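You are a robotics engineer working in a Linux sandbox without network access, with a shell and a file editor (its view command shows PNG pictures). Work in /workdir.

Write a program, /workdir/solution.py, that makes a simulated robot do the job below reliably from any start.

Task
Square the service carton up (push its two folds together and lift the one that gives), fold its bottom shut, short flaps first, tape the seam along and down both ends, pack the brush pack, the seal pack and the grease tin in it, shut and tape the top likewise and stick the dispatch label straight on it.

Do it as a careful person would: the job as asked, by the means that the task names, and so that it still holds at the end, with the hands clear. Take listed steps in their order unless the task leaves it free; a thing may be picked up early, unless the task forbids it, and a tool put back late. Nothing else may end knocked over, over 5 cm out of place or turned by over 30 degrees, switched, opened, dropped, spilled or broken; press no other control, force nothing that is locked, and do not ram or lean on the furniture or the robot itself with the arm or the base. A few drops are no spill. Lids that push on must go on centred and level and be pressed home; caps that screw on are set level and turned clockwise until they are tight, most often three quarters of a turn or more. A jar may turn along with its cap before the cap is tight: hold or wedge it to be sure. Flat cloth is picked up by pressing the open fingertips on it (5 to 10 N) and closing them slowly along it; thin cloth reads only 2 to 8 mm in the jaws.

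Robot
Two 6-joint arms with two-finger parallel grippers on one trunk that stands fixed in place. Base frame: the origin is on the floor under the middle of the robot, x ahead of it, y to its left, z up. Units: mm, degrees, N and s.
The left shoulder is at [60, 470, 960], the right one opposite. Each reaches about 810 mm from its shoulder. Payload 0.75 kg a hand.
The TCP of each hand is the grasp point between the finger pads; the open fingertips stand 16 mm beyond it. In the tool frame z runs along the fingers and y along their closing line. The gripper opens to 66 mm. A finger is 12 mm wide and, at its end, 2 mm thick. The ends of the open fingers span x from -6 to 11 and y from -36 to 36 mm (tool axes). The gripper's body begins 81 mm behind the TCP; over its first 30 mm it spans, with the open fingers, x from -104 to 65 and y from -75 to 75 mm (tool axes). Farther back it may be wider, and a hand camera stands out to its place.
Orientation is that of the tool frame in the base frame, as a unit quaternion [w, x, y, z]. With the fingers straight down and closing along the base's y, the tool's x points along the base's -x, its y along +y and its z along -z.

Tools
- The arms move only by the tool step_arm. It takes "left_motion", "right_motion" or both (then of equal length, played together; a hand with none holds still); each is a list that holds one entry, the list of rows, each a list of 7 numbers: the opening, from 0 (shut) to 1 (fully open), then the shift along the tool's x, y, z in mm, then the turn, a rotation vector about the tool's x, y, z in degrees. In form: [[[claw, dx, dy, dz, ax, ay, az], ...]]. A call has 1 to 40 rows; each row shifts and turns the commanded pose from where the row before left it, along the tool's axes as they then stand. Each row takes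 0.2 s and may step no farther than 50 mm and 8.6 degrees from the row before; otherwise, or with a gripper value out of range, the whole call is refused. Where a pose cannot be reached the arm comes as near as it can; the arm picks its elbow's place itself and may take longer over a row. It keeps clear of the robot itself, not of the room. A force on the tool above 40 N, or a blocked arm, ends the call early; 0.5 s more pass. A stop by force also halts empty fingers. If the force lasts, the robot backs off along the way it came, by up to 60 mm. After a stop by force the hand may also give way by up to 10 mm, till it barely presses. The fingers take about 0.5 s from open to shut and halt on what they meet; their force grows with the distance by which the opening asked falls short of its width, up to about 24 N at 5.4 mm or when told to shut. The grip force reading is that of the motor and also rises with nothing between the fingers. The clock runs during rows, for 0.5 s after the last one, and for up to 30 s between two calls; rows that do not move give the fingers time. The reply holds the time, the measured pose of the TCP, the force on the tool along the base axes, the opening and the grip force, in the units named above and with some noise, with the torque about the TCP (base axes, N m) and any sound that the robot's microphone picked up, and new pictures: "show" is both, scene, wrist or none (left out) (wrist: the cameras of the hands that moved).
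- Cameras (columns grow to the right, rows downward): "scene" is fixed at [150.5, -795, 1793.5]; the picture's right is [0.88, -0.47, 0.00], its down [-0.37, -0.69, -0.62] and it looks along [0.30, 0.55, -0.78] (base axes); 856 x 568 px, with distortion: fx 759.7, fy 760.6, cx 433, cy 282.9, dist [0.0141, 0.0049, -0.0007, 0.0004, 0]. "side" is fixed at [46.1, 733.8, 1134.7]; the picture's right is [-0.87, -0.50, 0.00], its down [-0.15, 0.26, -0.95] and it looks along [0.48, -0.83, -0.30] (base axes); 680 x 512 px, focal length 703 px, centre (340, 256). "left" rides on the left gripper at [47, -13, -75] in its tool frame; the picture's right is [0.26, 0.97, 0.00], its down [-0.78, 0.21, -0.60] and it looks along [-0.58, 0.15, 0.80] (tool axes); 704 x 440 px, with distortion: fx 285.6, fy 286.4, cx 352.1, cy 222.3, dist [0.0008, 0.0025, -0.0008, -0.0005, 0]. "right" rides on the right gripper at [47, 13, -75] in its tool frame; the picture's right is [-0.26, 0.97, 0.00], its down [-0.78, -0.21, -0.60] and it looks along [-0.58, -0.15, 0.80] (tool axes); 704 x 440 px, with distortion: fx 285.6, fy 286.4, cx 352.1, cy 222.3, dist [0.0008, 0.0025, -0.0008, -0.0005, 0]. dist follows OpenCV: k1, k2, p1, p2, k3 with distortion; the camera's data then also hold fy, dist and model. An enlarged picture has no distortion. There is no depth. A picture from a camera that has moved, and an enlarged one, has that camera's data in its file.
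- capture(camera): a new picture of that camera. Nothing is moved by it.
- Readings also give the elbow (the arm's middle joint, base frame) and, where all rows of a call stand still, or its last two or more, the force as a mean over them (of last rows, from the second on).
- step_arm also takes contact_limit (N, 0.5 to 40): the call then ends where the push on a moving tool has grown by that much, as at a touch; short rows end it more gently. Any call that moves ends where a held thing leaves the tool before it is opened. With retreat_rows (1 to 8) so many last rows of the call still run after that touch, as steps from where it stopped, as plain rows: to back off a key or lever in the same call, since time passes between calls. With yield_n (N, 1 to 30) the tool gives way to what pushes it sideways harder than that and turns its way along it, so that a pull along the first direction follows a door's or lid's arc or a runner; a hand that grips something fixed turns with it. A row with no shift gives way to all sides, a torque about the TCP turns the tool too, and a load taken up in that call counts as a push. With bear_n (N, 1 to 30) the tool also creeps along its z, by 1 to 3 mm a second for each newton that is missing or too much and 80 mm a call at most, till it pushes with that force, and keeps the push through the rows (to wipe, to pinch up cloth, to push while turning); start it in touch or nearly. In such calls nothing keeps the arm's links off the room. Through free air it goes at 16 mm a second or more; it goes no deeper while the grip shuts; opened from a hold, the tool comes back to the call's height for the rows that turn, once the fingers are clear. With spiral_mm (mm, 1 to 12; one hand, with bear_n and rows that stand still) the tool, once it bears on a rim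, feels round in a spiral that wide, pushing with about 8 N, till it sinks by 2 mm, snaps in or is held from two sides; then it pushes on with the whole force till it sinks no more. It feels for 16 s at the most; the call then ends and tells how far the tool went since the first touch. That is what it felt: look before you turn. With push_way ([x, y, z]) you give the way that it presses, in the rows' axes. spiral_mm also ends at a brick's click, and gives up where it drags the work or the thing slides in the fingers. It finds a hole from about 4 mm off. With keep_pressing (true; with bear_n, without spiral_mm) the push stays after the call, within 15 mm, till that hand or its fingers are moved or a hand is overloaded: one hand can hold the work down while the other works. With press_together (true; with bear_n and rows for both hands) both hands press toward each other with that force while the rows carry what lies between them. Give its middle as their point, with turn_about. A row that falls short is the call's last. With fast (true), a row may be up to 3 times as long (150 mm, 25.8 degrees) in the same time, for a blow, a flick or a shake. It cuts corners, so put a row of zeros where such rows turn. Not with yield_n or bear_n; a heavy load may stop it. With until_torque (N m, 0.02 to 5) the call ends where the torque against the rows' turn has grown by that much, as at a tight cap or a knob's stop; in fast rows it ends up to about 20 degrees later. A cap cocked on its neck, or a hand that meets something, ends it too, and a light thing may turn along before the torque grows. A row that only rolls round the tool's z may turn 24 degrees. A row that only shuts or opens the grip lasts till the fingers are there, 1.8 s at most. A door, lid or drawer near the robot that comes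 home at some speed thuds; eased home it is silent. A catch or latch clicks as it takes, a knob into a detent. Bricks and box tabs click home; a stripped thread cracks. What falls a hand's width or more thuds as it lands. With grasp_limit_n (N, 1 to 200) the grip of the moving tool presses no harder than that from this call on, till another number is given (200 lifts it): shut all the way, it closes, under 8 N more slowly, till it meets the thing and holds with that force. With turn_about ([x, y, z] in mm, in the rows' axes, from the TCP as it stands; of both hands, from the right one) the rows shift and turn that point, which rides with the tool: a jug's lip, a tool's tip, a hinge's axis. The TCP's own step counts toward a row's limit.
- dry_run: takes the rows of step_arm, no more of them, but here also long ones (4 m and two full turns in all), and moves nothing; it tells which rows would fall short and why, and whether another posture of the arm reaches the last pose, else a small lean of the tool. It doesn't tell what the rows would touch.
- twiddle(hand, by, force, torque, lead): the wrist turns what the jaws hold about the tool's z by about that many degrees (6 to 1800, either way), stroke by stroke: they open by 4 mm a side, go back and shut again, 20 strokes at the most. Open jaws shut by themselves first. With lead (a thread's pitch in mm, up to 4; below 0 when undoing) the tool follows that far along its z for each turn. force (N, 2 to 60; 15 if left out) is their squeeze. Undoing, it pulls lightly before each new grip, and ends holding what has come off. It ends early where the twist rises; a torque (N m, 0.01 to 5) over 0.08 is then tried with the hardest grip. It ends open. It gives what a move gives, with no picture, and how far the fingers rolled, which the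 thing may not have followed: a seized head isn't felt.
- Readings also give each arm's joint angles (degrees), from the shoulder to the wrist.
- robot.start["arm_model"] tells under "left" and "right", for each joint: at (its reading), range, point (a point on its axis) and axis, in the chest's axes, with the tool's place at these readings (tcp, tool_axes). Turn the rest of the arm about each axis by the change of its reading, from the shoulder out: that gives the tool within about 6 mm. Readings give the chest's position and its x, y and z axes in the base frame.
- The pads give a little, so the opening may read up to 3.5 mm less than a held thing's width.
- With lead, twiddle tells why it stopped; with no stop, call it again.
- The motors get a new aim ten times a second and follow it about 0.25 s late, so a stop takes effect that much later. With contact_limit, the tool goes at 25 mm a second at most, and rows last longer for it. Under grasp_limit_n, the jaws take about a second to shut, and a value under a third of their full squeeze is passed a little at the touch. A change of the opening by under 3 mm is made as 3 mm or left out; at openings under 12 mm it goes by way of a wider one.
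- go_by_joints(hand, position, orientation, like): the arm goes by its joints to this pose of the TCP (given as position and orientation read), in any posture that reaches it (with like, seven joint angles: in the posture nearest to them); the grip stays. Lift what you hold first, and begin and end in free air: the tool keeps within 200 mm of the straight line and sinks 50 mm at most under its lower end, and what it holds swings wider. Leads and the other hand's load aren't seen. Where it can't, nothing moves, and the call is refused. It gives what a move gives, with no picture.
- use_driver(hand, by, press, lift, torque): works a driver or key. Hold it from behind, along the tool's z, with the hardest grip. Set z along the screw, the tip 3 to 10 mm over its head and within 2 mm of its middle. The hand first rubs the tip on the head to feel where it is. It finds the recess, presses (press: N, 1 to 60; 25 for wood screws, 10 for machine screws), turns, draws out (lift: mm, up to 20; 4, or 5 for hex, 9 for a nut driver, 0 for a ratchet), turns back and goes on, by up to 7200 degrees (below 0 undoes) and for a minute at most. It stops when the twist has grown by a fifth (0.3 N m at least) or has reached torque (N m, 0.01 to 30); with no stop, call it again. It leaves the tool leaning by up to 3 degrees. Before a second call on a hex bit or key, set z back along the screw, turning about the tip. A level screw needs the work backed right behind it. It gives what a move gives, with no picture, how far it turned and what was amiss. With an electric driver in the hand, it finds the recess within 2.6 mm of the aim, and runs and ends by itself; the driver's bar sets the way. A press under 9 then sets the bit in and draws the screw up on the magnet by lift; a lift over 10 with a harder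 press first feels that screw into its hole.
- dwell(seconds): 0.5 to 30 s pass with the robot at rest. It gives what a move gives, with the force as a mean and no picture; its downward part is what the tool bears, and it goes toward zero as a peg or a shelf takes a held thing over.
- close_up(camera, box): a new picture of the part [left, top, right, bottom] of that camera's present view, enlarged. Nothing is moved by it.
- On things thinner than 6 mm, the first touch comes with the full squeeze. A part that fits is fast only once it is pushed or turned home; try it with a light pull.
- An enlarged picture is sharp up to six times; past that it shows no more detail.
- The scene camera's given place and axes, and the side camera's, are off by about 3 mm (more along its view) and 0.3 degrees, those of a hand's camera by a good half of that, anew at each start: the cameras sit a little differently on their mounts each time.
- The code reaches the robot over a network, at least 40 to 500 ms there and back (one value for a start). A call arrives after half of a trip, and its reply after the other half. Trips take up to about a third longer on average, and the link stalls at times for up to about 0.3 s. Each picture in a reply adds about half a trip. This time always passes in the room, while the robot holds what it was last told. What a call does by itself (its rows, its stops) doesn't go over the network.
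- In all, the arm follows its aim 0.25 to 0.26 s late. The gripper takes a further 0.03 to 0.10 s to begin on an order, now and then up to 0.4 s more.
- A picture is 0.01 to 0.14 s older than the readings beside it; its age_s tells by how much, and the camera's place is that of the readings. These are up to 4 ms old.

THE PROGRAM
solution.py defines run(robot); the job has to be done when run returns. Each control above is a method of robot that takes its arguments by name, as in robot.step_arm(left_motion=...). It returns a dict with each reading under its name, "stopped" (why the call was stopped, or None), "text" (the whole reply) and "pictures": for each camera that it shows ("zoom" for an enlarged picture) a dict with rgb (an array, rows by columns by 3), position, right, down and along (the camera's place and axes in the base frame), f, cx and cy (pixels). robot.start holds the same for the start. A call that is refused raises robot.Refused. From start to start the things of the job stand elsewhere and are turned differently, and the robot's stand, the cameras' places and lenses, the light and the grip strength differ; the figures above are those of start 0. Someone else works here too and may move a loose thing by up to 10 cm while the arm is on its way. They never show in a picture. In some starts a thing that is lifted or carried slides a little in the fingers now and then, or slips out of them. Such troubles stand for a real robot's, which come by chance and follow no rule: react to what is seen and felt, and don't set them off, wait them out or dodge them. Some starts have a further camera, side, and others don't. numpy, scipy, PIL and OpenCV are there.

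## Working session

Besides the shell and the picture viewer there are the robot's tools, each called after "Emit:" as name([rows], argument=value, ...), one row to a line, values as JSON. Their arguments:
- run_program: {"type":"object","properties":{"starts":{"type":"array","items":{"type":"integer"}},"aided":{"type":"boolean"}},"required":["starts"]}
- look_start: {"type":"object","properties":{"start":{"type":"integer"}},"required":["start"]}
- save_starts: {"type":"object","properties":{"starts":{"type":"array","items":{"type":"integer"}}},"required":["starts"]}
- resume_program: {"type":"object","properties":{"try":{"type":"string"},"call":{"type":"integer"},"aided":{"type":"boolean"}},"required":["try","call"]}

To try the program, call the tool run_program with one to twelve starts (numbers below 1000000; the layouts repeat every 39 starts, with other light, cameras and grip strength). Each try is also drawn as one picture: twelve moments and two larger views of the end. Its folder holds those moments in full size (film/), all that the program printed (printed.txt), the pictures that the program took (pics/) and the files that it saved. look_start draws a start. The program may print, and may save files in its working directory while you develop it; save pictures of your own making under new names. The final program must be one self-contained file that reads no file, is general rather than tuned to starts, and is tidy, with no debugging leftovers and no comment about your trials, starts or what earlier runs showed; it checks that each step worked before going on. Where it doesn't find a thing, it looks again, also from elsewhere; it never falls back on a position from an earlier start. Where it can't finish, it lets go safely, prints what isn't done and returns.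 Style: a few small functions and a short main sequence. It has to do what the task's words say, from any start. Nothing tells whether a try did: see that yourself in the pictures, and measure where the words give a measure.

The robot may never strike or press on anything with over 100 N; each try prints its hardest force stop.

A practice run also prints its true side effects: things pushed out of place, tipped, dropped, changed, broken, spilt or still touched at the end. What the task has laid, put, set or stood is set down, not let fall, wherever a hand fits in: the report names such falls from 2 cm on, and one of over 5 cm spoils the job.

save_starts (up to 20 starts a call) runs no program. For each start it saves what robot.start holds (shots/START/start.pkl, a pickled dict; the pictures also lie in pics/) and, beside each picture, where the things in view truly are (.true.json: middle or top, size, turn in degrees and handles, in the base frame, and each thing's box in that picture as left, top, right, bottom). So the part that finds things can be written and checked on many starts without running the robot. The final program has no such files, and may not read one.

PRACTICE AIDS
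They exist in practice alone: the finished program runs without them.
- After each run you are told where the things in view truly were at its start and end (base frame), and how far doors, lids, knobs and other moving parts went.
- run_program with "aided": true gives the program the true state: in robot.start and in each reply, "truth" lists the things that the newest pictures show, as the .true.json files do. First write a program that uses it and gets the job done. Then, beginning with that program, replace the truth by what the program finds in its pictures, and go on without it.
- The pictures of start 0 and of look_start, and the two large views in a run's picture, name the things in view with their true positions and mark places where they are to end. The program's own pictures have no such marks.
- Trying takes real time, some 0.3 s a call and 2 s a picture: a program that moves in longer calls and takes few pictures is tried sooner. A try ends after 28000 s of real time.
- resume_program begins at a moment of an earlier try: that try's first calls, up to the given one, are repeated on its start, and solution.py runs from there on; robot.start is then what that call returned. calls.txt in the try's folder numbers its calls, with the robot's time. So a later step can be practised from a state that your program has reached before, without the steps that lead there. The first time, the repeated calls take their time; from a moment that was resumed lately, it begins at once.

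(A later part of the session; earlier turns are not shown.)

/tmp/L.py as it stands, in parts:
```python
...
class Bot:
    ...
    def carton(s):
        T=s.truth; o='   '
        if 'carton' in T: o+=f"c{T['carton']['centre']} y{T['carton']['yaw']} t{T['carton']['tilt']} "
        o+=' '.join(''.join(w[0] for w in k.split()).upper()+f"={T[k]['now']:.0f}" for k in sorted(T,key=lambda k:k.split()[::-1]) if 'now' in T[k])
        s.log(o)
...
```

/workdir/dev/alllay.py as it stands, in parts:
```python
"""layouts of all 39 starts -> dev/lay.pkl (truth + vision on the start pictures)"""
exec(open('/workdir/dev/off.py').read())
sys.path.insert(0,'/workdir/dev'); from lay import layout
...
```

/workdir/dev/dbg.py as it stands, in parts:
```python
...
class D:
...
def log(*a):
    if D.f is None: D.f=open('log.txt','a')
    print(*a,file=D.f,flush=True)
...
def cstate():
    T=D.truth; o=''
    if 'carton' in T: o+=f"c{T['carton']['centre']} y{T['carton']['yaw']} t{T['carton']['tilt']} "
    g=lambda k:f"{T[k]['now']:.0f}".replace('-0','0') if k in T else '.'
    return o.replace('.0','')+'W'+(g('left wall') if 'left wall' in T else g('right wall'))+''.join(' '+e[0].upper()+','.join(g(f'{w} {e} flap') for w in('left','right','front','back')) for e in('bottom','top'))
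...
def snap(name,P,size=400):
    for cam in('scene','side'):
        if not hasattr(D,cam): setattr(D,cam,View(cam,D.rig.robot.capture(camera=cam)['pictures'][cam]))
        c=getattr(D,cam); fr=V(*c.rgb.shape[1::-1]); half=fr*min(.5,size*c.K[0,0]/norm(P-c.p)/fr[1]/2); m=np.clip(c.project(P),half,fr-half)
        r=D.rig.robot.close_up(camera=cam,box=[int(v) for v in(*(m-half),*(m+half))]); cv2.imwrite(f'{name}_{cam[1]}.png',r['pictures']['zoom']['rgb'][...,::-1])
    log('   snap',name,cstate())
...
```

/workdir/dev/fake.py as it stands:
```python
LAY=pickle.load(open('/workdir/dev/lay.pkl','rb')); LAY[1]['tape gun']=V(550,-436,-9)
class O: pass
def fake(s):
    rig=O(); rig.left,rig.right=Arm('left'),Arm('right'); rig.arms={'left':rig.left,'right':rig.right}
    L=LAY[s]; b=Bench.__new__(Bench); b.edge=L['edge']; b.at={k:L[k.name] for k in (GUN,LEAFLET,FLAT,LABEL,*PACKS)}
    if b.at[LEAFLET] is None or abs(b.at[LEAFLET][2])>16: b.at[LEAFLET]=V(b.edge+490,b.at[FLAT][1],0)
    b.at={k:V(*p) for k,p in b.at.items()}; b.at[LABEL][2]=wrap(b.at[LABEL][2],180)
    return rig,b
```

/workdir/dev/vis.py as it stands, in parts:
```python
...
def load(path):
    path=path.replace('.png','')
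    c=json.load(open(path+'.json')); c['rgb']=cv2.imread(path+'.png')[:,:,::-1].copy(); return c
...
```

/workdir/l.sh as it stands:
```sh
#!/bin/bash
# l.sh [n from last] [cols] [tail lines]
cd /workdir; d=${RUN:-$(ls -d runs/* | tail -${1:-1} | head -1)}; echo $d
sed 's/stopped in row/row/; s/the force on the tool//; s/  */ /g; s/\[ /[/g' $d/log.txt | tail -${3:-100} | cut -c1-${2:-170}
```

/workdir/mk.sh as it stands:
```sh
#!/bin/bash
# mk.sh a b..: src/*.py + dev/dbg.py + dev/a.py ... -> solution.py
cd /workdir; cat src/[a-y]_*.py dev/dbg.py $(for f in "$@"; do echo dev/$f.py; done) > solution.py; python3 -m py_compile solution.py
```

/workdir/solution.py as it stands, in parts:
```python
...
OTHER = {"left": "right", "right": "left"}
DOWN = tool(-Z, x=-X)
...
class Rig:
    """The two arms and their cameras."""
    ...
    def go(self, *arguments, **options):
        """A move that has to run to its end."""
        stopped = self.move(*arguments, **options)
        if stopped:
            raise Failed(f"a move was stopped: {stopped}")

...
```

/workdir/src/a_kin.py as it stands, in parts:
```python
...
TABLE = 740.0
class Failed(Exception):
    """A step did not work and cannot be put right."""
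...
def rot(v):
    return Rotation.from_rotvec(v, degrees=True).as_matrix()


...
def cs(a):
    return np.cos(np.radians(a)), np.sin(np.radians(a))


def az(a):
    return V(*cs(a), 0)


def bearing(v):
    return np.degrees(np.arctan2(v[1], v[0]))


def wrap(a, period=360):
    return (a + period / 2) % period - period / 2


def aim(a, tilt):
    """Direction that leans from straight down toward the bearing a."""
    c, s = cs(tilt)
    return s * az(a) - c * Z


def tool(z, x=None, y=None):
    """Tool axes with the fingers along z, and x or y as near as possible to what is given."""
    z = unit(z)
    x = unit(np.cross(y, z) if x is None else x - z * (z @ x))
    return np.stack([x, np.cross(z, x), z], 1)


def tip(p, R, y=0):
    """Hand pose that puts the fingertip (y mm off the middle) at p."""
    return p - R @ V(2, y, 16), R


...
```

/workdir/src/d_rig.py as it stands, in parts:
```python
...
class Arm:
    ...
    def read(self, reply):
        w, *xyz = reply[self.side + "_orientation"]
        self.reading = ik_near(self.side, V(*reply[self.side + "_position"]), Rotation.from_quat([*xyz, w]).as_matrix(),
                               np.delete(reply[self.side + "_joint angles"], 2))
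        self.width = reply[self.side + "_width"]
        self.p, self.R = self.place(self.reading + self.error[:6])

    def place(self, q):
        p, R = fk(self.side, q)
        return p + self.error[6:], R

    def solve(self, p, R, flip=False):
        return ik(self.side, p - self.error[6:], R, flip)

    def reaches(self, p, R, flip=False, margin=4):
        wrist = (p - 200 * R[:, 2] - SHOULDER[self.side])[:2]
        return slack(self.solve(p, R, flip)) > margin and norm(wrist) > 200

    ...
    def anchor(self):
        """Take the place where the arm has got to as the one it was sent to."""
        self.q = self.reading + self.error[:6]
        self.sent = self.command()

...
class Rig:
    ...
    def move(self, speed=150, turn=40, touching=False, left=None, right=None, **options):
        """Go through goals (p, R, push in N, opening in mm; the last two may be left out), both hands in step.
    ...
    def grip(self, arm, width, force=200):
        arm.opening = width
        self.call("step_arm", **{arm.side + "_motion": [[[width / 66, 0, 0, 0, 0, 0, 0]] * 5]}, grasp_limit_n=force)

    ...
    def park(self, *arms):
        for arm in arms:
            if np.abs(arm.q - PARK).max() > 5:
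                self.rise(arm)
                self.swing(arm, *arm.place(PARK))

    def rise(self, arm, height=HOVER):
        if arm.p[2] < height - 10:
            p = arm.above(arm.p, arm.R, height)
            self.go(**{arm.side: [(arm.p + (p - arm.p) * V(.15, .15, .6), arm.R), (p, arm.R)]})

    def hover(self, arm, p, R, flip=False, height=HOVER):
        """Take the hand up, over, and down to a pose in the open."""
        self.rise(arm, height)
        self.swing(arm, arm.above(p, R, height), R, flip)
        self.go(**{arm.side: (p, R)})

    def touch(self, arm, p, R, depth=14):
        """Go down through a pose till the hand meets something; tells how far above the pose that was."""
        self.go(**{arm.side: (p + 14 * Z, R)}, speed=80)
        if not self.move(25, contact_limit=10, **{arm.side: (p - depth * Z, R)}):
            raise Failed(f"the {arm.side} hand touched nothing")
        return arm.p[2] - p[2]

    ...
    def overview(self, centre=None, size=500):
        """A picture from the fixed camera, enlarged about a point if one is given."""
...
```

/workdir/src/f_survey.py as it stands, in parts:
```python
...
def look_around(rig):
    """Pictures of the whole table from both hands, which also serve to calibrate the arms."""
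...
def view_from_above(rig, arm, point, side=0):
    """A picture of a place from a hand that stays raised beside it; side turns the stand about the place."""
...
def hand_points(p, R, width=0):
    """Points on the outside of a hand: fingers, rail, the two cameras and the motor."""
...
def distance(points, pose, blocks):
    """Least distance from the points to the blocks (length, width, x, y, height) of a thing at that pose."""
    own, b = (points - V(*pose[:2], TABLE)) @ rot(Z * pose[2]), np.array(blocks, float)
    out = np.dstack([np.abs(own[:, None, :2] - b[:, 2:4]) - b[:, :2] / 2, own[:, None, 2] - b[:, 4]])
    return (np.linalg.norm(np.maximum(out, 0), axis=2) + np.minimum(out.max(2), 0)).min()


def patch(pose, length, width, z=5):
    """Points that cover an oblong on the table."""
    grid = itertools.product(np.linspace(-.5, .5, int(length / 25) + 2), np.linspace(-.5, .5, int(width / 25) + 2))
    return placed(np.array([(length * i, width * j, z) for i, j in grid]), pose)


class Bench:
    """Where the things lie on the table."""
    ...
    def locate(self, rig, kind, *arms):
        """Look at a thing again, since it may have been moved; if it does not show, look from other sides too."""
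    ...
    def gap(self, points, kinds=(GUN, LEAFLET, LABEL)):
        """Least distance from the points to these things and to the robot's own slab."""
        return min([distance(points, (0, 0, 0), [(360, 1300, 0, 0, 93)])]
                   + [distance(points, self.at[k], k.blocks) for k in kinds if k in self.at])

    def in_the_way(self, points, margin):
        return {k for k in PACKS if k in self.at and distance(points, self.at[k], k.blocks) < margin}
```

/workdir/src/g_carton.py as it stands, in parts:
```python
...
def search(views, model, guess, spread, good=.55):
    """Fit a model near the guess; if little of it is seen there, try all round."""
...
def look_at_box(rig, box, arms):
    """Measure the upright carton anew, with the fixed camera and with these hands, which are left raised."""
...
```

```bash
cd /workdir; git init -q 2>/dev/null; printf 'runs\nshots\npics\nstart0\n__pycache__\n' > .gitignore; mv src/h_square.py /tmp/h_square_old.py; mv src/i_close.py /tmp/i_close_old.py
cat > src/h_site.py <<'E'
# ---------------------------------------------------------------- poses at the upright carton

ROLLER, GRIP = V(141.5, -50.5, 0), V(-40, -17.5, -5)       # in the tape gun's own axes


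def gun_axes(box, lean):
    return rot(box.l * -lean) @ np.stack([-Z, -box.u, -box.l], 1)


def gun_pose(box, s, z, lean, push=0 * Z):
    """Hand pose that has the gun's roller over the seam at s, z, with the handle leant toward the robot."""
    G = gun_axes(box, lean)
    return box.at(s, 0, z) + G @ (GRIP - ROLLER), G @ rot(Y * -40) @ DOWN, push


def holding(box, aside, z=0, force=0):
    """The open left hand on both shut long flaps, or aside on the left one."""
    u, l, turn = (10, 58, -70) if aside else (40, 0, -35)
    return *tip(box.at(u, l, z + 7), tool(aim(box.heading - 180 + turn, 42), x=-Z)), -force * Z


def squeezing(box, sign, middle, M, tilt, away=0, force=0):
    """The open left (+1) or right (-1) hand on a long wall of the carton, which is turned by M about that middle."""
    c, s = cs(tilt)
    out = M @ box.l * sign
    return *tip(middle + (75 + 8 * abs(s) + away) * out, M @ tool(-sign * c * box.l - s * Z, x=Z)), -force * out


def site_score(rig, bench, box):
    """How much room the arms have, in degrees and millimetres, to shut, tape and turn the carton at this place."""
    turned = rot(box.l * (0 if box.height == ON_FLAPS else 180))
    walls = [squeezing(box, sign, V(*box.pose[:2], TABLE + 90), turned, 40 * turned[2, 2])[:2] for sign in (1, -1)]
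    near = gun_pose(box, 112, -36, near_lean(box))[:2]
    joints = [rig.left.solve(*holding(box, aside)[:2]) for aside in (False, True)] + [
        rig.left.solve(*walls[0]), rig.right.solve(*walls[1]), rig.right.solve(*near, True),
        rig.right.solve(*gun_pose(box, -140, 30, -5)[:2]), rig.right.solve(*gun_pose(box, 104, 8, -5)[:2])]
    gun = box.at(-140, 0, -46) + (GUN.faces.reshape(-1, 3) - 29 * Z - ROLLER) @ gun_axes(box, 0).T
    points = [patch(box.pose, 220, 150), gun] + [hand_points(*pose, 66) for pose in walls]
    return min(min(map(slack, joints)), bench.gap(np.concatenate(points)) - 8, bench.gap(hand_points(*near)) + 10,
               box.pose[0] - bench.edge - 85)


def near_lean(box):
    return 76 if box.height == ON_FLAPS else 70


def choose_site(rig, bench, height):
    """The best place and heading for the upright carton."""
    poses = itertools.product(range(330, 431, 15), range(-130, -221, -15), (155, 162, 169))
    return max((Box(pose, height) for pose in poses), key=lambda box: site_score(rig, bench, box)).pose


E
cat > src/i_packs.py <<'E'
# ---------------------------------------------------------------- moving the packs

def grasp(kind, pose, turn, tilt, roll=0, off=0):
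    """Hand pose that takes a pack across its width, with the fingers leaning toward its bearing plus turn."""
    ahead = az(pose[2] + turn)
    R = rot(ahead * roll) @ tool(aim(pose[2] + turn, tilt), x=-ahead)
    return tip(V(*pose[:2], TABLE + kind.blocks[0][4] - 15) + off * ahead, R)


def opening(kind):
    return min(66, kind.blocks[0][1] + 19)


def grasp_room(bench, arm, kind, pose, how, also=()):
    """Free room round the hand in this grasp, up to 12 mm; negative if it hits something or is out of reach."""
    p, R = grasp(kind, pose, *how)
    if not (arm.reaches(p, R) and arm.reaches(p + 70 * Z, R)):
        return -99
    points = hand_points(p, R, opening(kind))
    points = np.r_[points, points - 40 * R[:, 2]]
    return min(12, bench.gap(points) - 4, bench.gap(points, set(PACKS) - {kind}) + 4, *(distance(points, *a) - 4 for a in also))


def best_grasp(bench, arm, kind, also=()):
    """The roomiest and most upright way for this arm to take a pack: its worth, and (turn, tilt, roll)."""
    ways = itertools.product(range(0, 360, 20 if kind is TIN else 180), (0, 15, -15, 30, -30, 42), (0, 8, -8, 16, -16))
    return max((grasp_room(bench, arm, kind, bench.at[kind], how, also) - abs(how[1]) / 15 - abs(how[2]) / 3, how) for how in ways)


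def take(rig, bench, arm, kind, how):
    """Pick a pack up by a grasp chosen just before."""
    arm.opening = opening(kind)
    p, R = grasp(kind, bench.at[kind], *how)
    rig.hover(arm, p - 40 * R[:, 2] + 30 * Z, R)
    rig.go(80, **{arm.side: [(p - 40 * R[:, 2], R), (p - 22 * R[:, 2], R)]})
    rig.go(40, **{arm.side: (p, R)})
    rig.grip(arm, 0, 10)
    rig.go(80, **{arm.side: (p + 50 * Z, R)})
    if abs(arm.width - kind.blocks[0][1]) > 9:
        raise Failed(f"the {kind.name} is not in the hand")


def set_down(rig, arm, kind, p, R):
    rig.go(40, **{arm.side: (p + 1 * Z, R)})
    rig.grip(arm, opening(kind))
    rig.go(80, **{arm.side: (p - 30 * R[:, 2], R)})


def shift_pack(rig, bench, kind, worth, also=()):
    """Put a pack where worth(pose) is greatest; also holds the (pose, blocks) of the upright carton."""
    arm = max(rig.arms.values(), key=lambda a: best_grasp(bench, a, kind, also)[0] + 6 * (a is rig.left))
    rig.park(rig.arms[OTHER[arm.side]])
    start = bench.locate(rig, kind, arm)
    room, how = best_grasp(bench, arm, kind, also)
    spots = itertools.product(np.arange(bench.edge + 50, 620, 25), np.arange(-50, bench.end - 50, 25), range(0, 180, 30))
    for spot in sorted((V(x, y, a) for x, y, a in spots), key=worth, reverse=True):
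        outline = patch(spot, *kind.blocks[0][:2])
        if bench.gap(outline, {GUN, LEAFLET, LABEL, FLAT, *PACKS} - {kind}) < 28:
            continue
        for pose in (spot, spot + 180 * Z):
            if room > -20 and grasp_room(bench, arm, kind, pose, how, also) > 8:
                take(rig, bench, arm, kind, how)
                p, R = grasp(kind, pose, *how)
                rig.hover(arm, p + 30 * Z, R, height=TABLE + 125)
                bench.at[kind] = pose
                set_down(rig, arm, kind, p, R)
                return rig.rise(arm)
    raise Failed(f"there is no way to shift the {kind.name} from {start[:2].round()}")


def clear_away(rig, bench, points, margin):
    """Shift the packs that lie near these points off to the left."""
    for _ in range(8):
        kinds = bench.in_the_way(points, margin)
        if not kinds:
            return
        kind = max(kinds, key=lambda k: best_grasp(bench, rig.left, k)[0])
        attempt(rig, shift_pack, bench, kind, lambda pose: min(pose[1], 260) - abs(pose[0] - 380) / 2)
    raise Failed("the packs are still in the way")


E
cat > src/j_square.py <<'E'
# ---------------------------------------------------------------- squaring up

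class Folds:
    """Poses of the two shut hands at the folds of the flat carton; s runs from the left fold to the right one."""

    def __init__(self, pose, offset, tilt, lean, camera, right_tilt):
        self.u = az(wrap(pose[2] + 90, 180) - 90)
        self.n = np.cross(Z, self.u)
        self.fold = V(*pose[:2], TABLE) - 185 * self.u
        self.origin = self.fold + offset * self.n
        self.tilt, self.lean, self.camera, self.right_tilt = tilt, lean, camera, right_tilt

    def left(self, s, z, more=0):
        R = rot(self.n * -(self.tilt + more)) @ rot(self.u * self.lean) @ tool(-Z, x=self.camera * self.n)
        return tip(self.origin + s * self.u + (z + 1 + 8 * cs(self.lean)[1]) * Z, R)

    def right(self, s, z, tilt=None, y=0):
        R = rot(self.n * (self.right_tilt if tilt is None else tilt)) @ tool(-Z, x=-self.n)
        return tip(self.origin + s * self.u + (z + 1) * Z, R, y)

    def corner(self, angle, ds, dz, tilt, y=0):
        """The right hand at the fold that rises, with the short walls at that angle."""
        c, s = cs(angle)
        return self.right(220 + 150 * c + 3 * s + ds, 150 * s + dz, tilt, y)

    def tube(self):
        """Where the squared tube will lie."""
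        return V(*(self.fold + 110 * self.u)[:2], bearing(self.u), 82)


def squaring_way(rig, bench, pose, margin):
    """The plainest way to take the flat carton at this pose, as (cost, how, points that the hands take up)."""
    ways = itertools.product((-25, 0, 28), (33, 40), (0, 15, 30), (-1, 1), (33, 22))
    if pinch_turn(rig, Folds(pose, 0, 0, 0, 1, 0).tube()) is None:
        return None
    for how in sorted(ways, key=lambda w: w[2] + w[1] - w[4]):
        folds = Folds(pose, *how)
        left, right = folds.left(-14, 0, 5), folds.right(384, 5)
        if rig.left.reaches(*folds.left(15, 0), margin=margin / 2) and rig.right.reaches(*right, margin=margin / 2):
            hands = np.r_[hand_points(*left), hand_points(*right)]
            if (bench.gap(hands) > margin and min(left[0][0], right[0][0]) > bench.edge + 15 + margin
                    and hands[:, 2].min() > TABLE - 3 and rig.right.reaches(*folds.corner(125, -26, 0, 33, 17), margin=margin / 4)):
                return 2 * (how[2] + how[1] - how[4]), how, hands
    return None


def squaring_plan(rig, bench):
    """Where to slide the flat carton, how to take it there, and the points that all this sweeps."""
    flat = bench.at[FLAT]
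    way = squaring_way(rig, bench, flat, 7)
    if way:
        return flat, *way[1:]
    turns = {0, round(wrap(np.clip(wrap(flat[2] + 90, 180), -8, 30) - 90 - flat[2], 180)), round(wrap(105 - flat[2], 180))}
    steps, best = np.arange(-220, 141, 20), (np.inf,)
    for cost, *shift in sorted((np.hypot(x, y) + 4 * abs(a), x, y, a) for x in steps for y in steps for a in turns):
        pose = flat + shift
        if cost < best[0] and pose[0] > bench.edge + 65:
            swept = np.concatenate([patch(flat + k * V(*shift), 370, 250) for k in (.3, .65, 1)])
            way = bench.gap(swept) > min(10, bench.gap(patch(flat, 370, 250))) and squaring_way(rig, bench, pose, 18)
            if way and cost + way[0] < best[0]:
                best = cost + way[0], pose, way[1], np.r_[way[2], swept]
    if len(best) == 1:
        raise Failed("there is no room to square the carton up")
    return best[1:]


def slide(rig, start, goal):
    """Drag the flat carton with the open right hand pressed on it."""
    def pose(k, force=0):
        folds = Folds(start + k * (goal - start), 0, 0, 0, 1, 0)
        return *tip(folds.fold + 195 * folds.u + 7 * Z, tool(-Z, x=-folds.n)), -force * Z

    rig.park(rig.left)
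    rig.right.opening = 66
    p, R, _ = pose(0)
    rig.hover(rig.right, p + 40 * Z, R)
    rig.go(40, right=[pose(0), pose(0, 18)])
    rig.go(60, 15, right=[pose(k, 18) for k in (.25, .5, .75, 1)])
    p, R, _ = pose(1)
    rig.go(60, right=[(p, R), (p + 40 * Z, R)])


def make_room(rig, bench, site):
    """Shift packs and slide the flat carton till both hands can get at its folds; tells how they can."""
    for _ in range(6):
        start = bench.locate(rig, FLAT, rig.left, rig.right)
        goal, how, points = squaring_plan(rig, bench)
        points = np.r_[points, patch(site, 290, 230)]
        if bench.in_the_way(points, 14):
            clear_away(rig, bench, points, 14)
        elif goal is start:
            return Folds(goal, *how)
        if goal is not start:
            slide(rig, start, goal)
            bench.at[FLAT] = goal
    raise Failed("the flat carton does not get to where it can be squared")


def push_folds(rig, folds):
    """Push the two folds together and lift the right one till the short walls stand at 75 degrees."""
    u, left, right = folds.u, rig.left, rig.right
    left.opening = right.opening = 0
    rig.hover(left, *folds.left(-14, 40))
    rig.hover(right, *folds.right(384, 40))
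    zl = rig.touch(left, *folds.left(-14, 0)) - 1
    zr = rig.touch(right, *folds.right(384, 0))
    rig.go(40, left=folds.left(-14, zl), right=folds.right(384, zr + 8))
    rig.go(25, touching=True, left=[(*folds.left(0, zl), f * u) for f in (0, 22)],
           right=[(*folds.right(370, zr + 8), -f * u) for f in (0, 22)])
    arc = [(8, 26, 33), (20, 13, 30), (30, 9, 25), (45, 7, 20), (60, 7, 12), (75, 7, 5)]
    rig.go(35, left=[(*folds.left(0, zl, a / 12), f * u) for a, f, _ in arc],
           right=[(*folds.corner(a, 0, zr + 5, min(t, folds.right_tilt)), -f * rot(folds.n * -a * .4) @ u) for a, f, t in arc])
    return zl, zr


def overbend(rig, folds, zl, zr):
    """Take the raised corner in the fork of the right hand and bend the walls past square, so that they stay so."""
    def fork(angle, ds, dz, k=1):
        return *folds.corner(angle, ds, zr + 5 + dz, 5 + 28 * k, 15 * k + 2), 0 * Z, 30 * k

    rig.go(25, 15, right=[fork(75, -2, -4, k / 4) for k in (1, 2, 3, 4)])
    rig.go(25, touching=True, right=[fork(75, -2, 6), fork(75, -26, 6), fork(75, -26, -4)])
    rig.go(100, left=[folds.left(-15, zl + 15, 6), folds.left(-25, zl + 100), folds.left(-80, zl + 220)])
    rig.go(45, touching=True, right=[fork(a, -26, -4) for a in (90, 105, 120, 133)])
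    rig.go(45, touching=True, right=[fork(a, -26, -3) for a in (120, 105, 90)] + [fork(90, -26, 45)])


def look_at_tube(rig, guess):
    point = V(*guess[:2], TABLE + 100)
    views = [view_from_above(rig, arm, point) for arm in (rig.left, rig.right)] + [rig.overview(point, 480)]
    return search(views, lying, guess, (12, 12, 4, 8))


def square_up(rig, bench, site):
    """Open the flat carton into a tube; tells where that lies."""
    folds = make_room(rig, bench, site)
    overbend(rig, folds, *push_folds(rig, folds))
    tube, share = look_at_tube(rig, folds.tube())
    if share < .45 or tube[3] < 65:
        raise Failed("the carton has not opened up")
    del bench.at[FLAT]
    return tube


def pinch(tube, turn, up=21, back=0):
    """The right hand at the upper bottom flap of the lying tube, which it bends up a little."""
    u, (c, s) = az(tube[2]), cs(tube[3])
    n = np.cross(Z, u)
    p = V(*tube[:2], TABLE) + 147 * c * u + (147 * s + 1.5 + up) * Z - (101 + back) * n
    return p, rot(u * -25) @ tool(rot(Z * turn) @ n, x=u)


def pinch_turn(rig, tube):
    return next((t for t in (25, 10, -5, -20, -35) if rig.right.reaches(*pinch(tube, t, 0, 45))), None)


def stand_up(rig, tube, site):
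    """Lift the tube by a bottom flap and stand it on its top flaps at the site."""
    turn, u, right = pinch_turn(rig, tube), az(tube[2]), rig.right
    if turn is None:
        raise Failed("the tube's flap is out of reach")
    rig.park(rig.left)
    right.opening = 40
    p, R = pinch(tube, turn)
    rig.hover(right, *pinch(tube, turn, 0, 45))
    rig.go(60, right=[pinch(tube, turn, 0, 5), (p, R)])
    rig.grip(right, 0)
    if not 1 < right.width < 8:
        raise Failed("the tube's flap is not in the hand")
    c, s = cs(tube[3])
    middle = V(*tube[:2], TABLE + 75 * s) + 73.5 * c * u
    straight, goal = pinch(tube, turn, 0, 5)[0], V(*site[:2], TABLE + 126)

    def hand(k, place, yaw=0):
        M = rot(Z * yaw) @ rot(u * -90 * k)
        return place + M @ (p + k * (straight - p) - middle), M @ rot(u * 25 * k) @ R

    path = []
    for k in np.linspace(0, 1, 10)[1:]:
        c, s = cs(90 * k)
        path.append(hand(k, V(*(middle + (goal - middle) * k * k)[:2], TABLE + 126 * s + 75 * c + 85 * k)))
    yaw = wrap(site[2] - tube[2])
    rig.go(100, 30, right=path + [hand(1, goal + 85 * Z, yaw * k / 8) for k in range(1, 9)] + [hand(1, goal + 15 * Z, yaw)])
    rig.go(30, right=hand(1, goal, yaw))
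    rig.grip(right, 26)
    rig.go(right=(right.p + 60 * Z, right.R))
    return look_at_box(rig, Box(site, ON_FLAPS, tube[3] - 5), (rig.left, right))


E
cat > src/y_main.py <<'E'
# ---------------------------------------------------------------- the job

def let_go(rig):
    """Open both hands and take them up, clear of everything."""
    for arm in rig.arms.values():
        arm.push = 0 * Z
        arm.anchor()
        rig.grip(arm, 66)
        rig.move(60, **{arm.side: (arm.p + 30 * Z, arm.R)})
        rig.rise(arm)


def attempt(rig, step, *arguments, tries=3):
    """Do a step; if it fails, let go and begin it again."""
    for left in reversed(range(tries)):
        try:
            return step(rig, *arguments)
        except Failed as trouble:
            if not left:
                raise
            print(f"{trouble}; trying again")
            let_go(rig)


E
cat >> dev/dbg.py <<'E'
import io
KINDS={k.name:k for k in(BRUSH,SEAL,TIN,LABEL,GUN,FLAT,LEAFLET)}
class Pk(pickle.Pickler):
    def persistent_id(s,o):
        if isinstance(o,Kind): return o.name
        if isinstance(o,Spy): return 'robot'
def save_state(S,name):
    S['n']=D.n; S['seen']=D.seen; S['stage']=name; sc=S['rig'].reply; S['rig'].reply={k:v for k,v in sc.items() if k not in('pictures',)}
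    flat=lambda o:{'__c':type(o).__name__,**{k:flat(v) for k,v in vars(o).items()}} if type(o).__name__ in('Rig','Arm','Bench','Box','Folds','View') else ({k:flat(v) for k,v in o.items()} if type(o) is dict else o)
    with open(f'st_{name}.pkl','wb') as f: Pk(f).dump(flat(S))
    log(f'=== {name} done call={D.n} t={sc["time_s"]:.0f}')
def load_state(path,robot):
    class U(pickle.Unpickler):
        def persistent_load(s,i): return robot if i=='robot' else KINDS[i]
    def un(o):
        if type(o) is not dict: return o
        o={k:un(v) for k,v in o.items()}
        if '__c' not in o: return o
        c=globals()[o.pop('__c')]; x=c.__new__(c); x.__dict__.update(o); return x
    S=un(U(open(path,'rb')).load()); r=S['rig']; r.left,r.right=r.arms['left'],r.arms['right']; D.n=S['n']; D.seen.update({k:v for k,v in S['seen'].items() if k not in D.seen}); D.rig=r
    return S
def truebox():
    T=D.seen
    if 'back wall' not in T or 'carton' not in T: return V(0,0,0)
    c=(V(*T['carton']['centre'])+T['back wall']['centre'])/2
    return V(c[0],c[1],wrap(T['carton']['yaw']-165,180)+165)
def spy(name,fmt):
    o,n=(globals(),name) if '.' not in name else (globals()[name.split('.')[0]],name.split('.')[1])
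    f=o[n] if type(o) is dict else getattr(o,n)
    def g(*a,**k):
        t=time.time()
        try: r=f(*a,**k)
        except Failed as e: log('  !',name,e); raise
        m=fmt(r,*a)
        if m: log('  >',name,m,f'({time.time()-t:.0f}s)' if time.time()-t>8 else '')
        return r
    o.__setitem__(n,g) if type(o) is dict else setattr(o,n,g)
def tr(k):
    t=D.seen.get({'tape gun':'red tape gun'}.get(k.name,k.name))
    if k is FLAT and 'carton' in D.seen: t=D.seen['carton']; return V(*(V(*t['centre'])+75*az(t['yaw']))[:2],t['yaw'])
    return V(*t['centre'][:2],t['yaw']) if t else None
spy('Bench.locate',lambda r,b,rig,k,*a:f'{k.name} {r} true {tr(k)}')
spy('search',lambda r,*a:f'{r[0].round()} share {r[1]:.2f} true {truebox()} {cstate()}')
spy('squaring_plan',lambda r,rig,b:f'{b.at[FLAT]} -> {r[0]} {r[1]}')
spy('choose_site',lambda r,rig,b,h:f'{r} score {site_score(rig,b,Box(r,h)):.0f}')
def stages(robot,L):
    cfg=eval(open('/workdir/cfg.txt').read()); S={}; names=[n for n,_ in L]; i=0
    if cfg.get('state'): S=load_state(cfg['state'],robot); i=names.index(S['stage'])+1
    else: D.rig=S['rig']=Rig(robot)
    for n,f in L[i:]:
        D.quiet=n in cfg.get('quiet',('survey',)) or cfg.get('quiet')=='all'; f(S); save_state(S,n)
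        if n in cfg.get('snap',()): snap(n,V(400,-170,830),520)
        if n==cfg.get('stop'): break
E
cat > dev/main.py <<'E'
def dev(robot):
    def survey(S):
        S['bench']=b=Bench(look_around(S['rig'])); log(b.edge,b.end,*[f'{k.name[:5]}{p.round()}' for k,p in b.at.items()])
    def site(S): S['site']=choose_site(S['rig'],S['bench'],ON_FLAPS)
    def square(S): site(S); S['tube']=square_up(S['rig'],S['bench'],S['site'])
    def stand(S): S['box']=stand_up(S['rig'],S['tube'],S['site'])
    stages(robot,[(f.__name__,f) for f in (survey,square,stand)])
E
echo "dict(snap=('square','stand'))" > cfg.txt
cat > /tmp/t6.py <<'E'
exec(open('/workdir/dev/off.py').read()); exec(open('/workdir/dev/fake.py').read())
for s in (map(int,sys.argv[1:]) if len(sys.argv)>1 else range(39)):
    rig,b=fake(s); b.end=b.at[LABEL][1]+380; t=time.time()
    si=[choose_site(rig,b,h) for h in(ON_FLAPS,ON_BOTTOM)]; o=f'{s} e{b.edge:.0f} '+' '.join(f'{p.astype(int)}{site_score(rig,b,Box(p,h)):.0f}' for p,h in zip(si,(ON_FLAPS,ON_BOTTOM)))
    try:
        g,how,pts=squaring_plan(rig,b); o+=f' d{(g-b.at[FLAT]).astype(int)} {how} {[k.name[0] for k in b.in_the_way(np.r_[pts,patch(si[0],290,230)],14)]}'
    except Failed as e: o+=' NOROOM'
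    print(o,[ (round(best_grasp(b,rig.left,k)[0]),round(best_grasp(b,rig.right,k)[0])) for k in PACKS],f'{time.time()-t:.0f}s',flush=True)
E
./mk.sh main; timeout 560 python3 /tmp/t6.py | sed 's/\[ */[/g; s/  */ /g; s/, /,/g'
```

```text
0 e292 [390 -130 162]13 [405 -130 169]16 d[-60 40 0] (-25,33,15,1,33) ['g','s'] [(0,-99),(12,-99),(12,10)] 2s
1 e252 [360 -130 169]23 [360 -130 162]16 d[0 0 0] (-25,33,15,-1,33) ['b'] [(12,-99),(12,7),(12,-99)] 1s
2 e204 [345 -145 169]26 [330 -130 169]16 d[0 0 0] (-25,40,15,-1,22) ['g'] [(12,12),(12,9),(11,12)] 1s
3 e296 [390 -145 169]9 [405 -130 169]16 d[-60 20 0] (-25,33,0,-1,33) ['b'] [(12,-99),(12,11),(12,-99)] 2s
4 e296 [390 -145 169]9 [405 -130 169]15 d[-80 0 0] (-25,33,0,1,33) ['b','s'] [(12,5),(12,12),(12,-99)] 1s
5 e304 [405 -190 169]5 [405 -145 169]16 NOROOM [(12,-99),(1,-8),(12,-99)] 3s
6 e208 [330 -190 169]11 [330 -190 162]11 d[-60 40 3] (-25,33,30,-1,33) ['s'] [(11,12),(12,8),(12,11)] 2s
7 e296 [375 -205 162]-6 [405 -175 169]14 d[-40 40 23] (-25,33,0,1,22) ['b'] [(12,-99),(3,3),(12,-99)] 3s
8 e300 [405 -160 162]9 [405 -175 169]14 d[-100 40 0] (-25,33,30,-1,33) ['b','s'] [(12,11),(11,12),(12,-99)] 2s
9 e252 [360 -145 169]23 [360 -130 162]16 d[-40 20 0] (0,33,0,-1,33) ['b'] [(9,8),(11,12),(12,4)] 1s
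10 e248 [345 -130 169]8 [360 -190 169]12 d[-140 20 0] (-25,33,0,1,33) ['b'] [(12,9),(12,12),(12,10)] 2s
11 e304 [405 -190 169]5 [405 -130 169]16 d[-60 20 0] (-25,33,15,1,22) ['b','s'] [(12,10),(12,8),(12,-99)] 3s
12 e252 [360 -130 169]21 [360 -145 169]16 d[-40 20 21] (-25,33,30,-1,33) ['b'] [(12,-99),(12,12),(12,8)] 1s
13 e296 [405 -130 162]15 [405 -145 169]16 d[0 0 0] (-25,40,0,-1,22) ['b'] [(6,-99),(7,11),(12,10)] 1s
14 e292 [390 -130 162]13 [390 -145 169]13 d[-80 20 0] (-25,33,0,1,33) ['g'] [(12,9),(12,-99),(11,12)] 1s
15 e296 [405 -130 162]15 [405 -130 169]16 d[-40 -40 0] (-25,33,15,-1,33) [] [(12,-99),(12,-99),(12,-99)] 2s
16 e296 [390 -145 169]9 [405 -130 169]15 d[-80 20 0] (-25,33,0,1,33) ['b'] [(12,-99),(2,9),(12,-99)] 2s
17 e252 [360 -190 169]18 [360 -130 169]16 d[-60 20 0] (-25,33,15,1,33) ['b'] [(10,-99),(12,12),(12,-99)] 2s
18 e244 [360 -130 169]25 [345 -130 162]16 d[0 0 0] (-25,33,30,-1,22) ['b'] [(12,5),(12,12),(12,-99)] 1s
19 e252 [345 -160 169]5 [360 -160 162]11 NOROOM [(12,8),(12,-13),(12,-99)] 3s
20 e292 [405 -130 162]15 [405 -130 169]16 d[0 0 0] (-25,33,30,-1,33) ['s'] [(12,-99),(12,-99),(12,-99)] 1s
21 e204 [345 -175 169]22 [330 -130 169]16 d[-40 40 0] (-25,33,0,1,33) ['b'] [(12,-99),(12,12),(12,-99)] 1s
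22 e244 [360 -130 169]26 [345 -130 162]16 d[0 0 0] (-25,33,15,-1,22) ['b'] [(12,-99),(12,11),(12,-99)] 1s
23 e244 [345 -130 169]3 [345 -205 162]12 d[-80 0 0] (-25,33,30,-1,33) [] [(12,-99),(12,5),(12,-99)] 3s
24 e208 [345 -175 169]20 [330 -130 169]16 d[0 40 4] (-25,33,30,-1,33) ['b'] [(6,-99),(10,10),(12,-99)] 3s
25 e248 [345 -130 169]12 [360 -175 169]16 d[-80 40 0] (-25,33,0,1,33) ['s'] [(12,12),(12,-99),(12,-99)] 2s
26 e300 [405 -130 162]15 [405 -130 169]16 d[0 0 0] (-25,33,0,-1,33) ['g'] [(12,-99),(11,-99),(12,11)] 1s
27 e304 [405 -145 162]12 [405 -145 169]16 d[-40 40 0] (28,33,0,-1,22) ['b','s'] [(12,9),(10,12),(12,-99)] 1s
28 e296 [390 -130 162]9 [405 -130 169]16 d[-20 40 0] (0,33,0,-1,22) ['b'] [(12,-99),(-8,-6),(12,-99)] 1s
29 e252 [360 -145 169]23 [360 -130 162]16 d[-80 40 0] (-25,33,0,-1,33) ['b'] [(12,10),(12,12),(12,-99)] 1s
30 e296 [405 -130 162]13 [405 -130 169]16 d[-60 0 0] (-25,33,15,-1,33) ['b'] [(12,-99),(12,-99),(12,-99)] 2s
31 e248 [345 -205 169]9 [360 -160 169]16 d[-40 60 0] (-25,33,30,-1,33) ['b','s'] [(7,1),(12,12),(12,-99)] 4s
32 e296 [405 -160 162]9 [405 -130 169]16 d[-100 0 0] (-25,33,0,-1,33) ['b'] [(12,-99),(11,8),(12,-99)] 2s
33 e292 [390 -145 169]8 [390 -160 162]11 d[-80 20 0] (-25,33,0,1,33) [] [(12,10),(12,-99),(12,-13)] 2s
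34 e304 [405 -190 169]5 [405 -145 169]16 d[-80 0 26] (-25,33,0,1,33) ['b'] [(12,-99),(12,11),(12,-99)] 2s
35 e248 [360 -190 169]18 [360 -130 169]16 d[-60 20 0] (-25,40,0,1,33) ['s'] [(9,5),(12,-99),(12,-99)] 2s
36 e204 [330 -190 169]18 [330 -130 169]16 d[0 80 0] (28,33,0,1,33) ['b','s'] [(11,9),(11,12),(12,-99)] 2s
37 e252 [345 -130 155]-6 [360 -190 162]12 d[-40 0 4] (-25,33,15,-1,33) ['b','s'] [(12,12),(11,12),(12,-99)] 2s
38 e256 [360 -190 169]18 [360 -130 169]16 d[-80 40 0] (-25,40,0,1,33) ['s'] [(12,-99),(12,-99),(12,-99)] 2s
```

Emit:
run_program(starts=[1], aided=true)

```text
start 1: the program ran to its end; ended at 360 s after 147 calls; force stops 0; side effects: none; picture: runs/063_start1/film.png
truly, at the start (base frame, mm): service carton middle [435.0, -66.0, 742.0], turned -100.0 degrees; brush pack middle [335.0, 120.0, 755.0], turned 16.0 degrees; service carton inside top [391.0, -59.0, 818.0], turned -100.0 degrees; seal pack middle [433.0, 399.0, 753.0], turned -142.0 degrees; grease tin middle [553.0, 334.0, 757.0], turned 23.0 degrees; dispatch label middle [525.0, 218.0, 815.0], turned -91.0 degrees; label feeder middle [551.0, 217.0, 777.0], turned -91.0 degrees; service carton front bottom flap middle [348.0, -51.0, 742.0], turned to 0.0 degrees (shut 90.0, open 0.0); service carton back bottom flap middle [322.0, -199.0, 751.0], turned to 0.0 degrees (shut 90.0, open 0.0); service carton left bottom flap middle [358.0, -17.0, 748.0], turned to 0.0 degrees (shut 90.0, open 0.0); service carton back wall middle [410.0, -214.0, 751.0], turned to 178.0 degrees (shut 90.0, open 0.0); service carton left wall middle [441.0, -32.0, 748.0], turned to 2.0 degrees (shut 90.0, open 0.0); service carton right bottom flap middle [320.0,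 -234.0, 744.0], turned to -0.0 degrees (shut 90.0, open 0.0); service carton right wall middle [404.0, -249.0, 744.0], turned to 2.0 degrees (shut 90.0, open 0.0); service carton front top flap middle [523.0, -81.0, 742.0], turned to 0.0 degrees (shut 90.0, open 0.0); service carton left top flap middle [525.0, -46.0, 748.0], turned to 0.0 degrees (shut 90.0, open 0.0)
truly, at the end (base frame, mm): service carton middle [416.0, -78.0, 866.0], turned 169.0 degrees; brush pack middle [377.0, 275.0, 755.0], turned 1.0 degrees; service carton inside top [402.0, -153.0, 911.0], turned 169.0 degrees; seal pack middle [433.0, 399.0, 753.0], turned -142.0 degrees; grease tin middle [553.0, 334.0, 757.0], turned 23.0 degrees; dispatch label middle [525.0, 218.0, 815.0], turned -91.0 degrees; service carton back bottom flap middle [344.0, -214.0, 955.0], turned to -1.1 degrees (shut 90.0, open 0.0); service carton front bottom flap middle [416.0, -78.0, 955.0], turned to -0.0 degrees (shut 90.0, open 0.0); service carton right bottom flap middle [270.0, -124.0, 951.0], turned to -0.0 degrees (shut 90.0, open 0.0); service carton back wall middle [344.0, -213.0, 866.0], turned to 107.9 degrees (shut 90.0, open 0.0); service carton left bottom flap middle [490.0, -167.0, 951.0], turned to 0.0 degrees (shut 90.0, open 0.0); service carton right wall middle [270.0, -125.0, 866.0], turned to 72.1 degrees (shut 90.0, open 0.0); service carton left wall middle [490.0, -167.0, 866.0], turned to 72.1 degrees (shut 90.0, open 0.0); service carton back top flap middle [344.0, -213.0, 778.0], turned to -0.0 degrees (shut 90.0, open 0.0); service carton right top flap middle [270.0, -124.0, 782.0], turned to -0.0 degrees (shut 90.0, open 0.0); service carton front top flap middle [416.0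, -79.0, 778.0], turned to 1.5 degrees (shut 90.0, open 0.0)
truly, parts that move: service carton front bottom flap turns from 90 (shut) to 0 (open) degrees: 0 at the start, 0 to 0 on the way, -0 at the end; service carton back bottom flap turns from 90 (shut) to 0 (open) degrees: 0 at the start, -16.1 to 0 on the way, -1.1 at the end; service carton left bottom flap turns from 90 (shut) to 0 (open) degrees: 0 at the start, 0 to 0 on the way, 0 at the end; service carton back wall turns from 90 (shut) to 0 (open) degrees: 178 at the start, 45 to 178 on the way, 107.9 at the end; service carton left wall turns from 90 (shut) to 0 (open) degrees: 2 at the start, 2 to 135 on the way, 72.1 at the end; service carton right bottom flap turns from 90 (shut) to 0 (open) degrees: -0 at the start, -0 to -0 on the way, -0 at the end; service carton right wall turns from 90 (shut) to 0 (open) degrees: 2 at the start, 2 to 135 on the way, 72.1 at the end; service carton front top flap turns from 90 (shut) to 0 (open) degrees: 0 at the start, 0 to 1.9 on the way, 1.5 at the end
```

```bash
cd /workdir; ./l.sh 1 190
```

```text
runs/063_start1
256.0 516.0 tape [555. -436. -9.] leafl[760. -110. -2.] flat [427. -141. 81.] dispa[528. 218. -1.] seal [435. 399. 38.] brush[339. 120. 16.] greas[557. 335. 0.]
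=== survey done call=59 t=134
 > choose_site [375. -145. 169.] score 22 
#62 13/g:1222/locate:701/view_from_above:658 L[364 -7 1025] e[3 4 -20] F[-11 13 -6] w66 c[435, -66, 742] y-100 t0 W2 B0,0,0,0 T0,.,0,0
#65 13/g:1222/locate:701/view_from_above:658 R[363 -214 1029] e[0 -5 -11] F[-6 -4 -4] w66 c[435, -66, 742] y-100 t0 W2 B0,0,0,0 T0,0,.,0
 > Bench.locate flat carton [424.7 -143.1 79.7] true [422. -139.9 -100. ] (21s)
 > squaring_plan [424.7 -143.1 79.7] -> [424.7 -143.1 79.7] (-25, 33, 15, -1, 33) 
#68 924/attempt:1133/shift_pack:898/rise:464 R[362 -212 1048] e[-1 1 -2] F[-1 0 -4] w66 c[435, -66, 742] y-100 t0 W2 B0,0,0,0 T0,.,0,0
#69 ear_away:924/attempt:1133/shift_pack:898 R[130 -723 1053] e[-2 0 -7] F[2 -6 4] w66 
#71 /locate:701/view_from_above:657/rise:464 L[360 -5 1048] e[0 1 -2] F[13 -15 6] w66 
#72 99/g:1222/locate:701/view_from_above:658 L[289 203 1042] e[2 4 3] F[7 -5 3] w66 c[435, -66, 742] y-100 t0 W2 B0,.,0,. T.,.,.,.
 > Bench.locate brush pack [338.2 119.1 14.5] true [335. 120. 16.] 
#76 t:1133/shift_pack:908/take:880/hover:469 L[335 117 1049] e[-1 -2 -1] F[-5 6 -2] w66 c[435, -66, 742] y-100 t0 W2 B0,.,0,0 T0,.,0,.
#77 t:1133/shift_pack:908/take:880/hover:470 L[337 117 841] e[0 -1 0] F[2 -1 2] w66 c[435, -66, 742] y-100 t0 W2 B0,0,0,0 T0,.,0,.
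#78 924/attempt:1133/shift_pack:908/take:881 L[337 119 793] e[1 0 0] F[2 -1 2] w66 
#79 924/attempt:1133/shift_pack:908/take:882 L[336 120 770] e[0 1 -1] F[-1 2 2] w66 
#81 924/attempt:1133/shift_pack:908/take:884 L[335 118 819] e[-1 -1 -2] F[-1 1 -6] w44 
#82 t:1133/shift_pack:910/hover:468/rise:464 L[334 118 865] e[-1 1 0] F[-1 0 -5] w44 
#83 24/attempt:1133/shift_pack:910/hover:469 L[381 275 866] e[2 0 1] F[7 -4 -2] w44 c[435, -66, 742] y-100 t0 W2 B0,.,0,. T0,.,0,.
#84 24/attempt:1133/shift_pack:910/hover:470 L[379 273 803] e[0 -2 2] F[2 -1 2] w44 
#85 attempt:1133/shift_pack:912/set_down:890 L[378 275 772] e[-1 0 0] F[1 0 1] w44 
#87 attempt:1133/shift_pack:912/set_down:892 L[380 275 802] e[1 0 1] F[-2 0 -5] w64 
#88 924/attempt:1133/shift_pack:913/rise:464 L[379 275 1050] e[-1 1 0] F[0 1 -5] w64 c[435, -66, 742] y-100 t0 W2 B0,.,0,. T.,.,.,.
#91 13/g:1222/locate:701/view_from_above:658 L[357 -15 1040] e[-2 -1 -4] F[-10 13 -6] w64 c[435, -66, 742] y-100 t0 W2 B0,0,0,0 T0,.,0,0
#94 13/g:1222/locate:701/view_from_above:658 R[363 -214 1034] e[3 -2 -6] F[-7 -5 -3] w66 c[435, -66, 742] y-100 t0 W2 B0,0,0,0 T0,0,.,0
 > Bench.locate flat carton [425. -142.8 79.7] true [422. -139.9 -100. ] (16s)
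 > squaring_plan [425. -142.8 79.7] -> [425. -142.8 79.7] (-25, 33, 15, -1, 33) 
#97 square_up:1064/push_folds:1030/hover:469 L[438 68 1046] e[3 2 -4] F[10 -8 2] w0 c[435, -66, 742] y-100 t0 W2 B0,0,.,0 T0,0,.,0
#98 square_up:1064/push_folds:1030/hover:470 L[433 62 800] e[-2 -4 4] F[0 1 2] w0 c[435, -66, 742] y-100 t0 W2 B0,0,0,0 T0,.,0,.
#99 :1064/push_folds:1031/hover:468/rise:464 R[362 -212 1047] e[-1 0 -3] F[-2 -1 -4] w0 c[435, -66, 742] y-100 t0 W2 B0,0,0,0 T0,.,0,0
#100 square_up:1064/push_folds:1031/hover:469 R[365 -344 1053] e[0 -1 3] F[7 1 2] w0 c[435, -66, 742] y-100 t0 W2 B0,.,0,0 T0,.,0,0
#101 square_up:1064/push_folds:1031/hover:470 R[365 -341 794] e[0 2 0] F[2 -1 3] w0 c[435, -66, 742] y-100 t0 W2 B0,0,0,0 T0,0,0,.
#102 square_up:1064/push_folds:1032/touch:474 L[439 67 774] e[4 0 4] F[-6 5 4] w0 
#103 square_up:1064/push_folds:1032/touch:475 L[438 65 756] e[3 -2 14] F[-1 -1 2] w0 STOP row 7 (left hand): changed by as much as was asked; the c 
#104 square_up:1064/push_folds:1033/touch:474 R[371 -344 772] e[5 -1 4] F[-4 0 3] w0 
#105 square_up:1064/push_folds:1033/touch:475 R[369 -343 753] e[3 0 13] F[-3 0 4] w0 STOP row 7 (right hand): changed by as much as was asked; the 
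#106 uare:1248/square_up:1064/push_folds:1034 L[437 66 756] e[1 0 1] F[6 -7 -2] w0 R[365 -343 759] e[-1 0 -2] F[5 1 -6] w0 
#107 uare:1248/square_up:1064/push_folds:1035 L[435 54 757] e[2 1 1] F[-2 32 6] w0 R[369 -328 760] e[1 1 0] F[-8 -26 3] w0 c[435, -68, 742] y-100 t0 W2 B0,0,0,0 T0,0,0,.
#108 uare:1248/square_up:1064/push_folds:1038 L[431 53 755] e[-2 -1 1] F[1 7 5] w0 R[390 -212 904] e[1 3 -1] F[-5 -8 4] w0 c[432, -72, 743] y-99 t1 W78 B0,0,0,0 T0,0,.,0
#109 square:1248/square_up:1064/overbend:1048 R[387 -236 892] e[2 -1 2] F[4 0 5] w30 c[432, -72, 743] y-99 t1 W77 B0,0,0,0 T0,0,0,.
#110 square:1248/square_up:1064/overbend:1049 R[390 -209 896] e[1 3 6] F[-1 -1 15] w31 c[432, -73, 743] y-99 t1 W88 B0,0,0,0 T0,0,0,.
#111 square:1248/square_up:1064/overbend:1050 L[447 133 970] e[0 2 -6] F[-1 0 -5] w0 c[432, -73, 742] y-99 t0 W87 B0,0,0,0 T0,0,.,0
#112 square:1248/square_up:1064/overbend:1051 R[416 -73 854] e[1 -1 -1] F[-5 -6 7] w30 c[436, -51, 742] y-100 t0 W135 B0,0,0,0 T.,0,0,0
#113 square:1248/square_up:1064/overbend:1052 R[397 -175 938] e[0 -2 -6] F[0 1 -5] w30 c[435, -58, 742] y-100 t0 W77 B0,0,.,0 T0,0,.,0
#114 t_tube:1057/view_from_above:657/rise:464 L[447 134 1046] e[-1 1 -4] F[0 0 -5] w0 c[435, -58, 742] y-100 t0 W77 B0,0,0,0 T.,0,0,0
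#115 65/look_at_tube:1057/view_from_above:658 L[386 19 1048] e[-1 -2 2] F[-11 10 -6] w0 
#118 t_tube:1057/view_from_above:657/rise:464 R[397 -174 1048] e[0 0 -2] F[0 0 -4] w30 c[435, -58, 742] y-100 t0 W77 B0,0,0,0 T0,0,.,0
#119 65/look_at_tube:1057/view_from_above:658 R[385 -138 1043] e[0 0 0] F[-7 -6 -3] w30 
 > search [439. -66. -102. 80.] share 0.75 true [432. -74.5 80. ] c[435, -58, 742] y-100 t0 W77 B0,0,0,0 T0,0,.,0 
=== square done call=122 t=300
 snap square c[435, -58, 742] y-100 t0 W77 B0,0,0,0 T0,0,0,0
#128 stages:1241/stand:1249/stand_up:1089 L[124 725 1047] e[0 1 -14] F[1 7 4] w0 c[435, -58, 742] y-100 t0 W77 B0,0,0,0 T0,0,0,0
#129 :1241/stand:1249/stand_up:1092/hover:469 R[289 -62 1049] e[-2 1 -1] F[0 1 3] w40 
#130 :1241/stand:1249/stand_up:1092/hover:470 R[293 -63 887] e[2 -1 1] F[0 2 2] w40 
#131 stages:1241/stand:1249/stand_up:1093 R[335 -72 904] e[0 0 -3] F[-1 -1 -6] w40 c[435, -58, 743] y-100 t1 W77 B0,0,0,0 T0,0,0,0
#133 stages:1241/stand:1249/stand_up:1110 R[346 -215 981] e[-3 -2 -6] F[1 0 4] w2 c[414, -83, 869] y168 t88 W72 B0,0,0,-2 T0,0,.,0
#134 stages:1241/stand:1249/stand_up:1111 R[348 -213 974] e[0 0 2] F[0 1 9] w2 c[416, -78, 866] y169 t90 W72 B0,0,0,-1 T0,0,.,0
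#136 stages:1241/stand:1249/stand_up:1113 R[347 -212 1032] e[-1 2 -2] F[0 0 -4] w26 
#137 9/stand_up:1114/look_at_box:787/rise:464 R[346 -212 1050] e[-1 0 0] F[0 1 -5] w26 
#139 1114/look_at_box:788/view_from_above:658 L[331 -34 1073] e[1 1 -13] F[-9 12 -7] w0 c[416, -78, 866] y169 t90 W72 B0,0,0,-1 T.,0,2,0
#142 1114/look_at_box:788/view_from_above:658 R[325 -213 1078] e[2 -2 -4] F[-6 -4 -3] w26 
 > search [380. -149. 169. 72. -1. -7. -3. -0.] share 0.73 true [380. -145.5 169. ] c[416, -78, 866] y169 t90 W72 B0,0,0,-1 T.,0,2,0 
=== stand done call=145 t=359
 snap stand c[416, -78, 866] y169 t90 W72 B0,0,0,-1 T.,0,2,0
```

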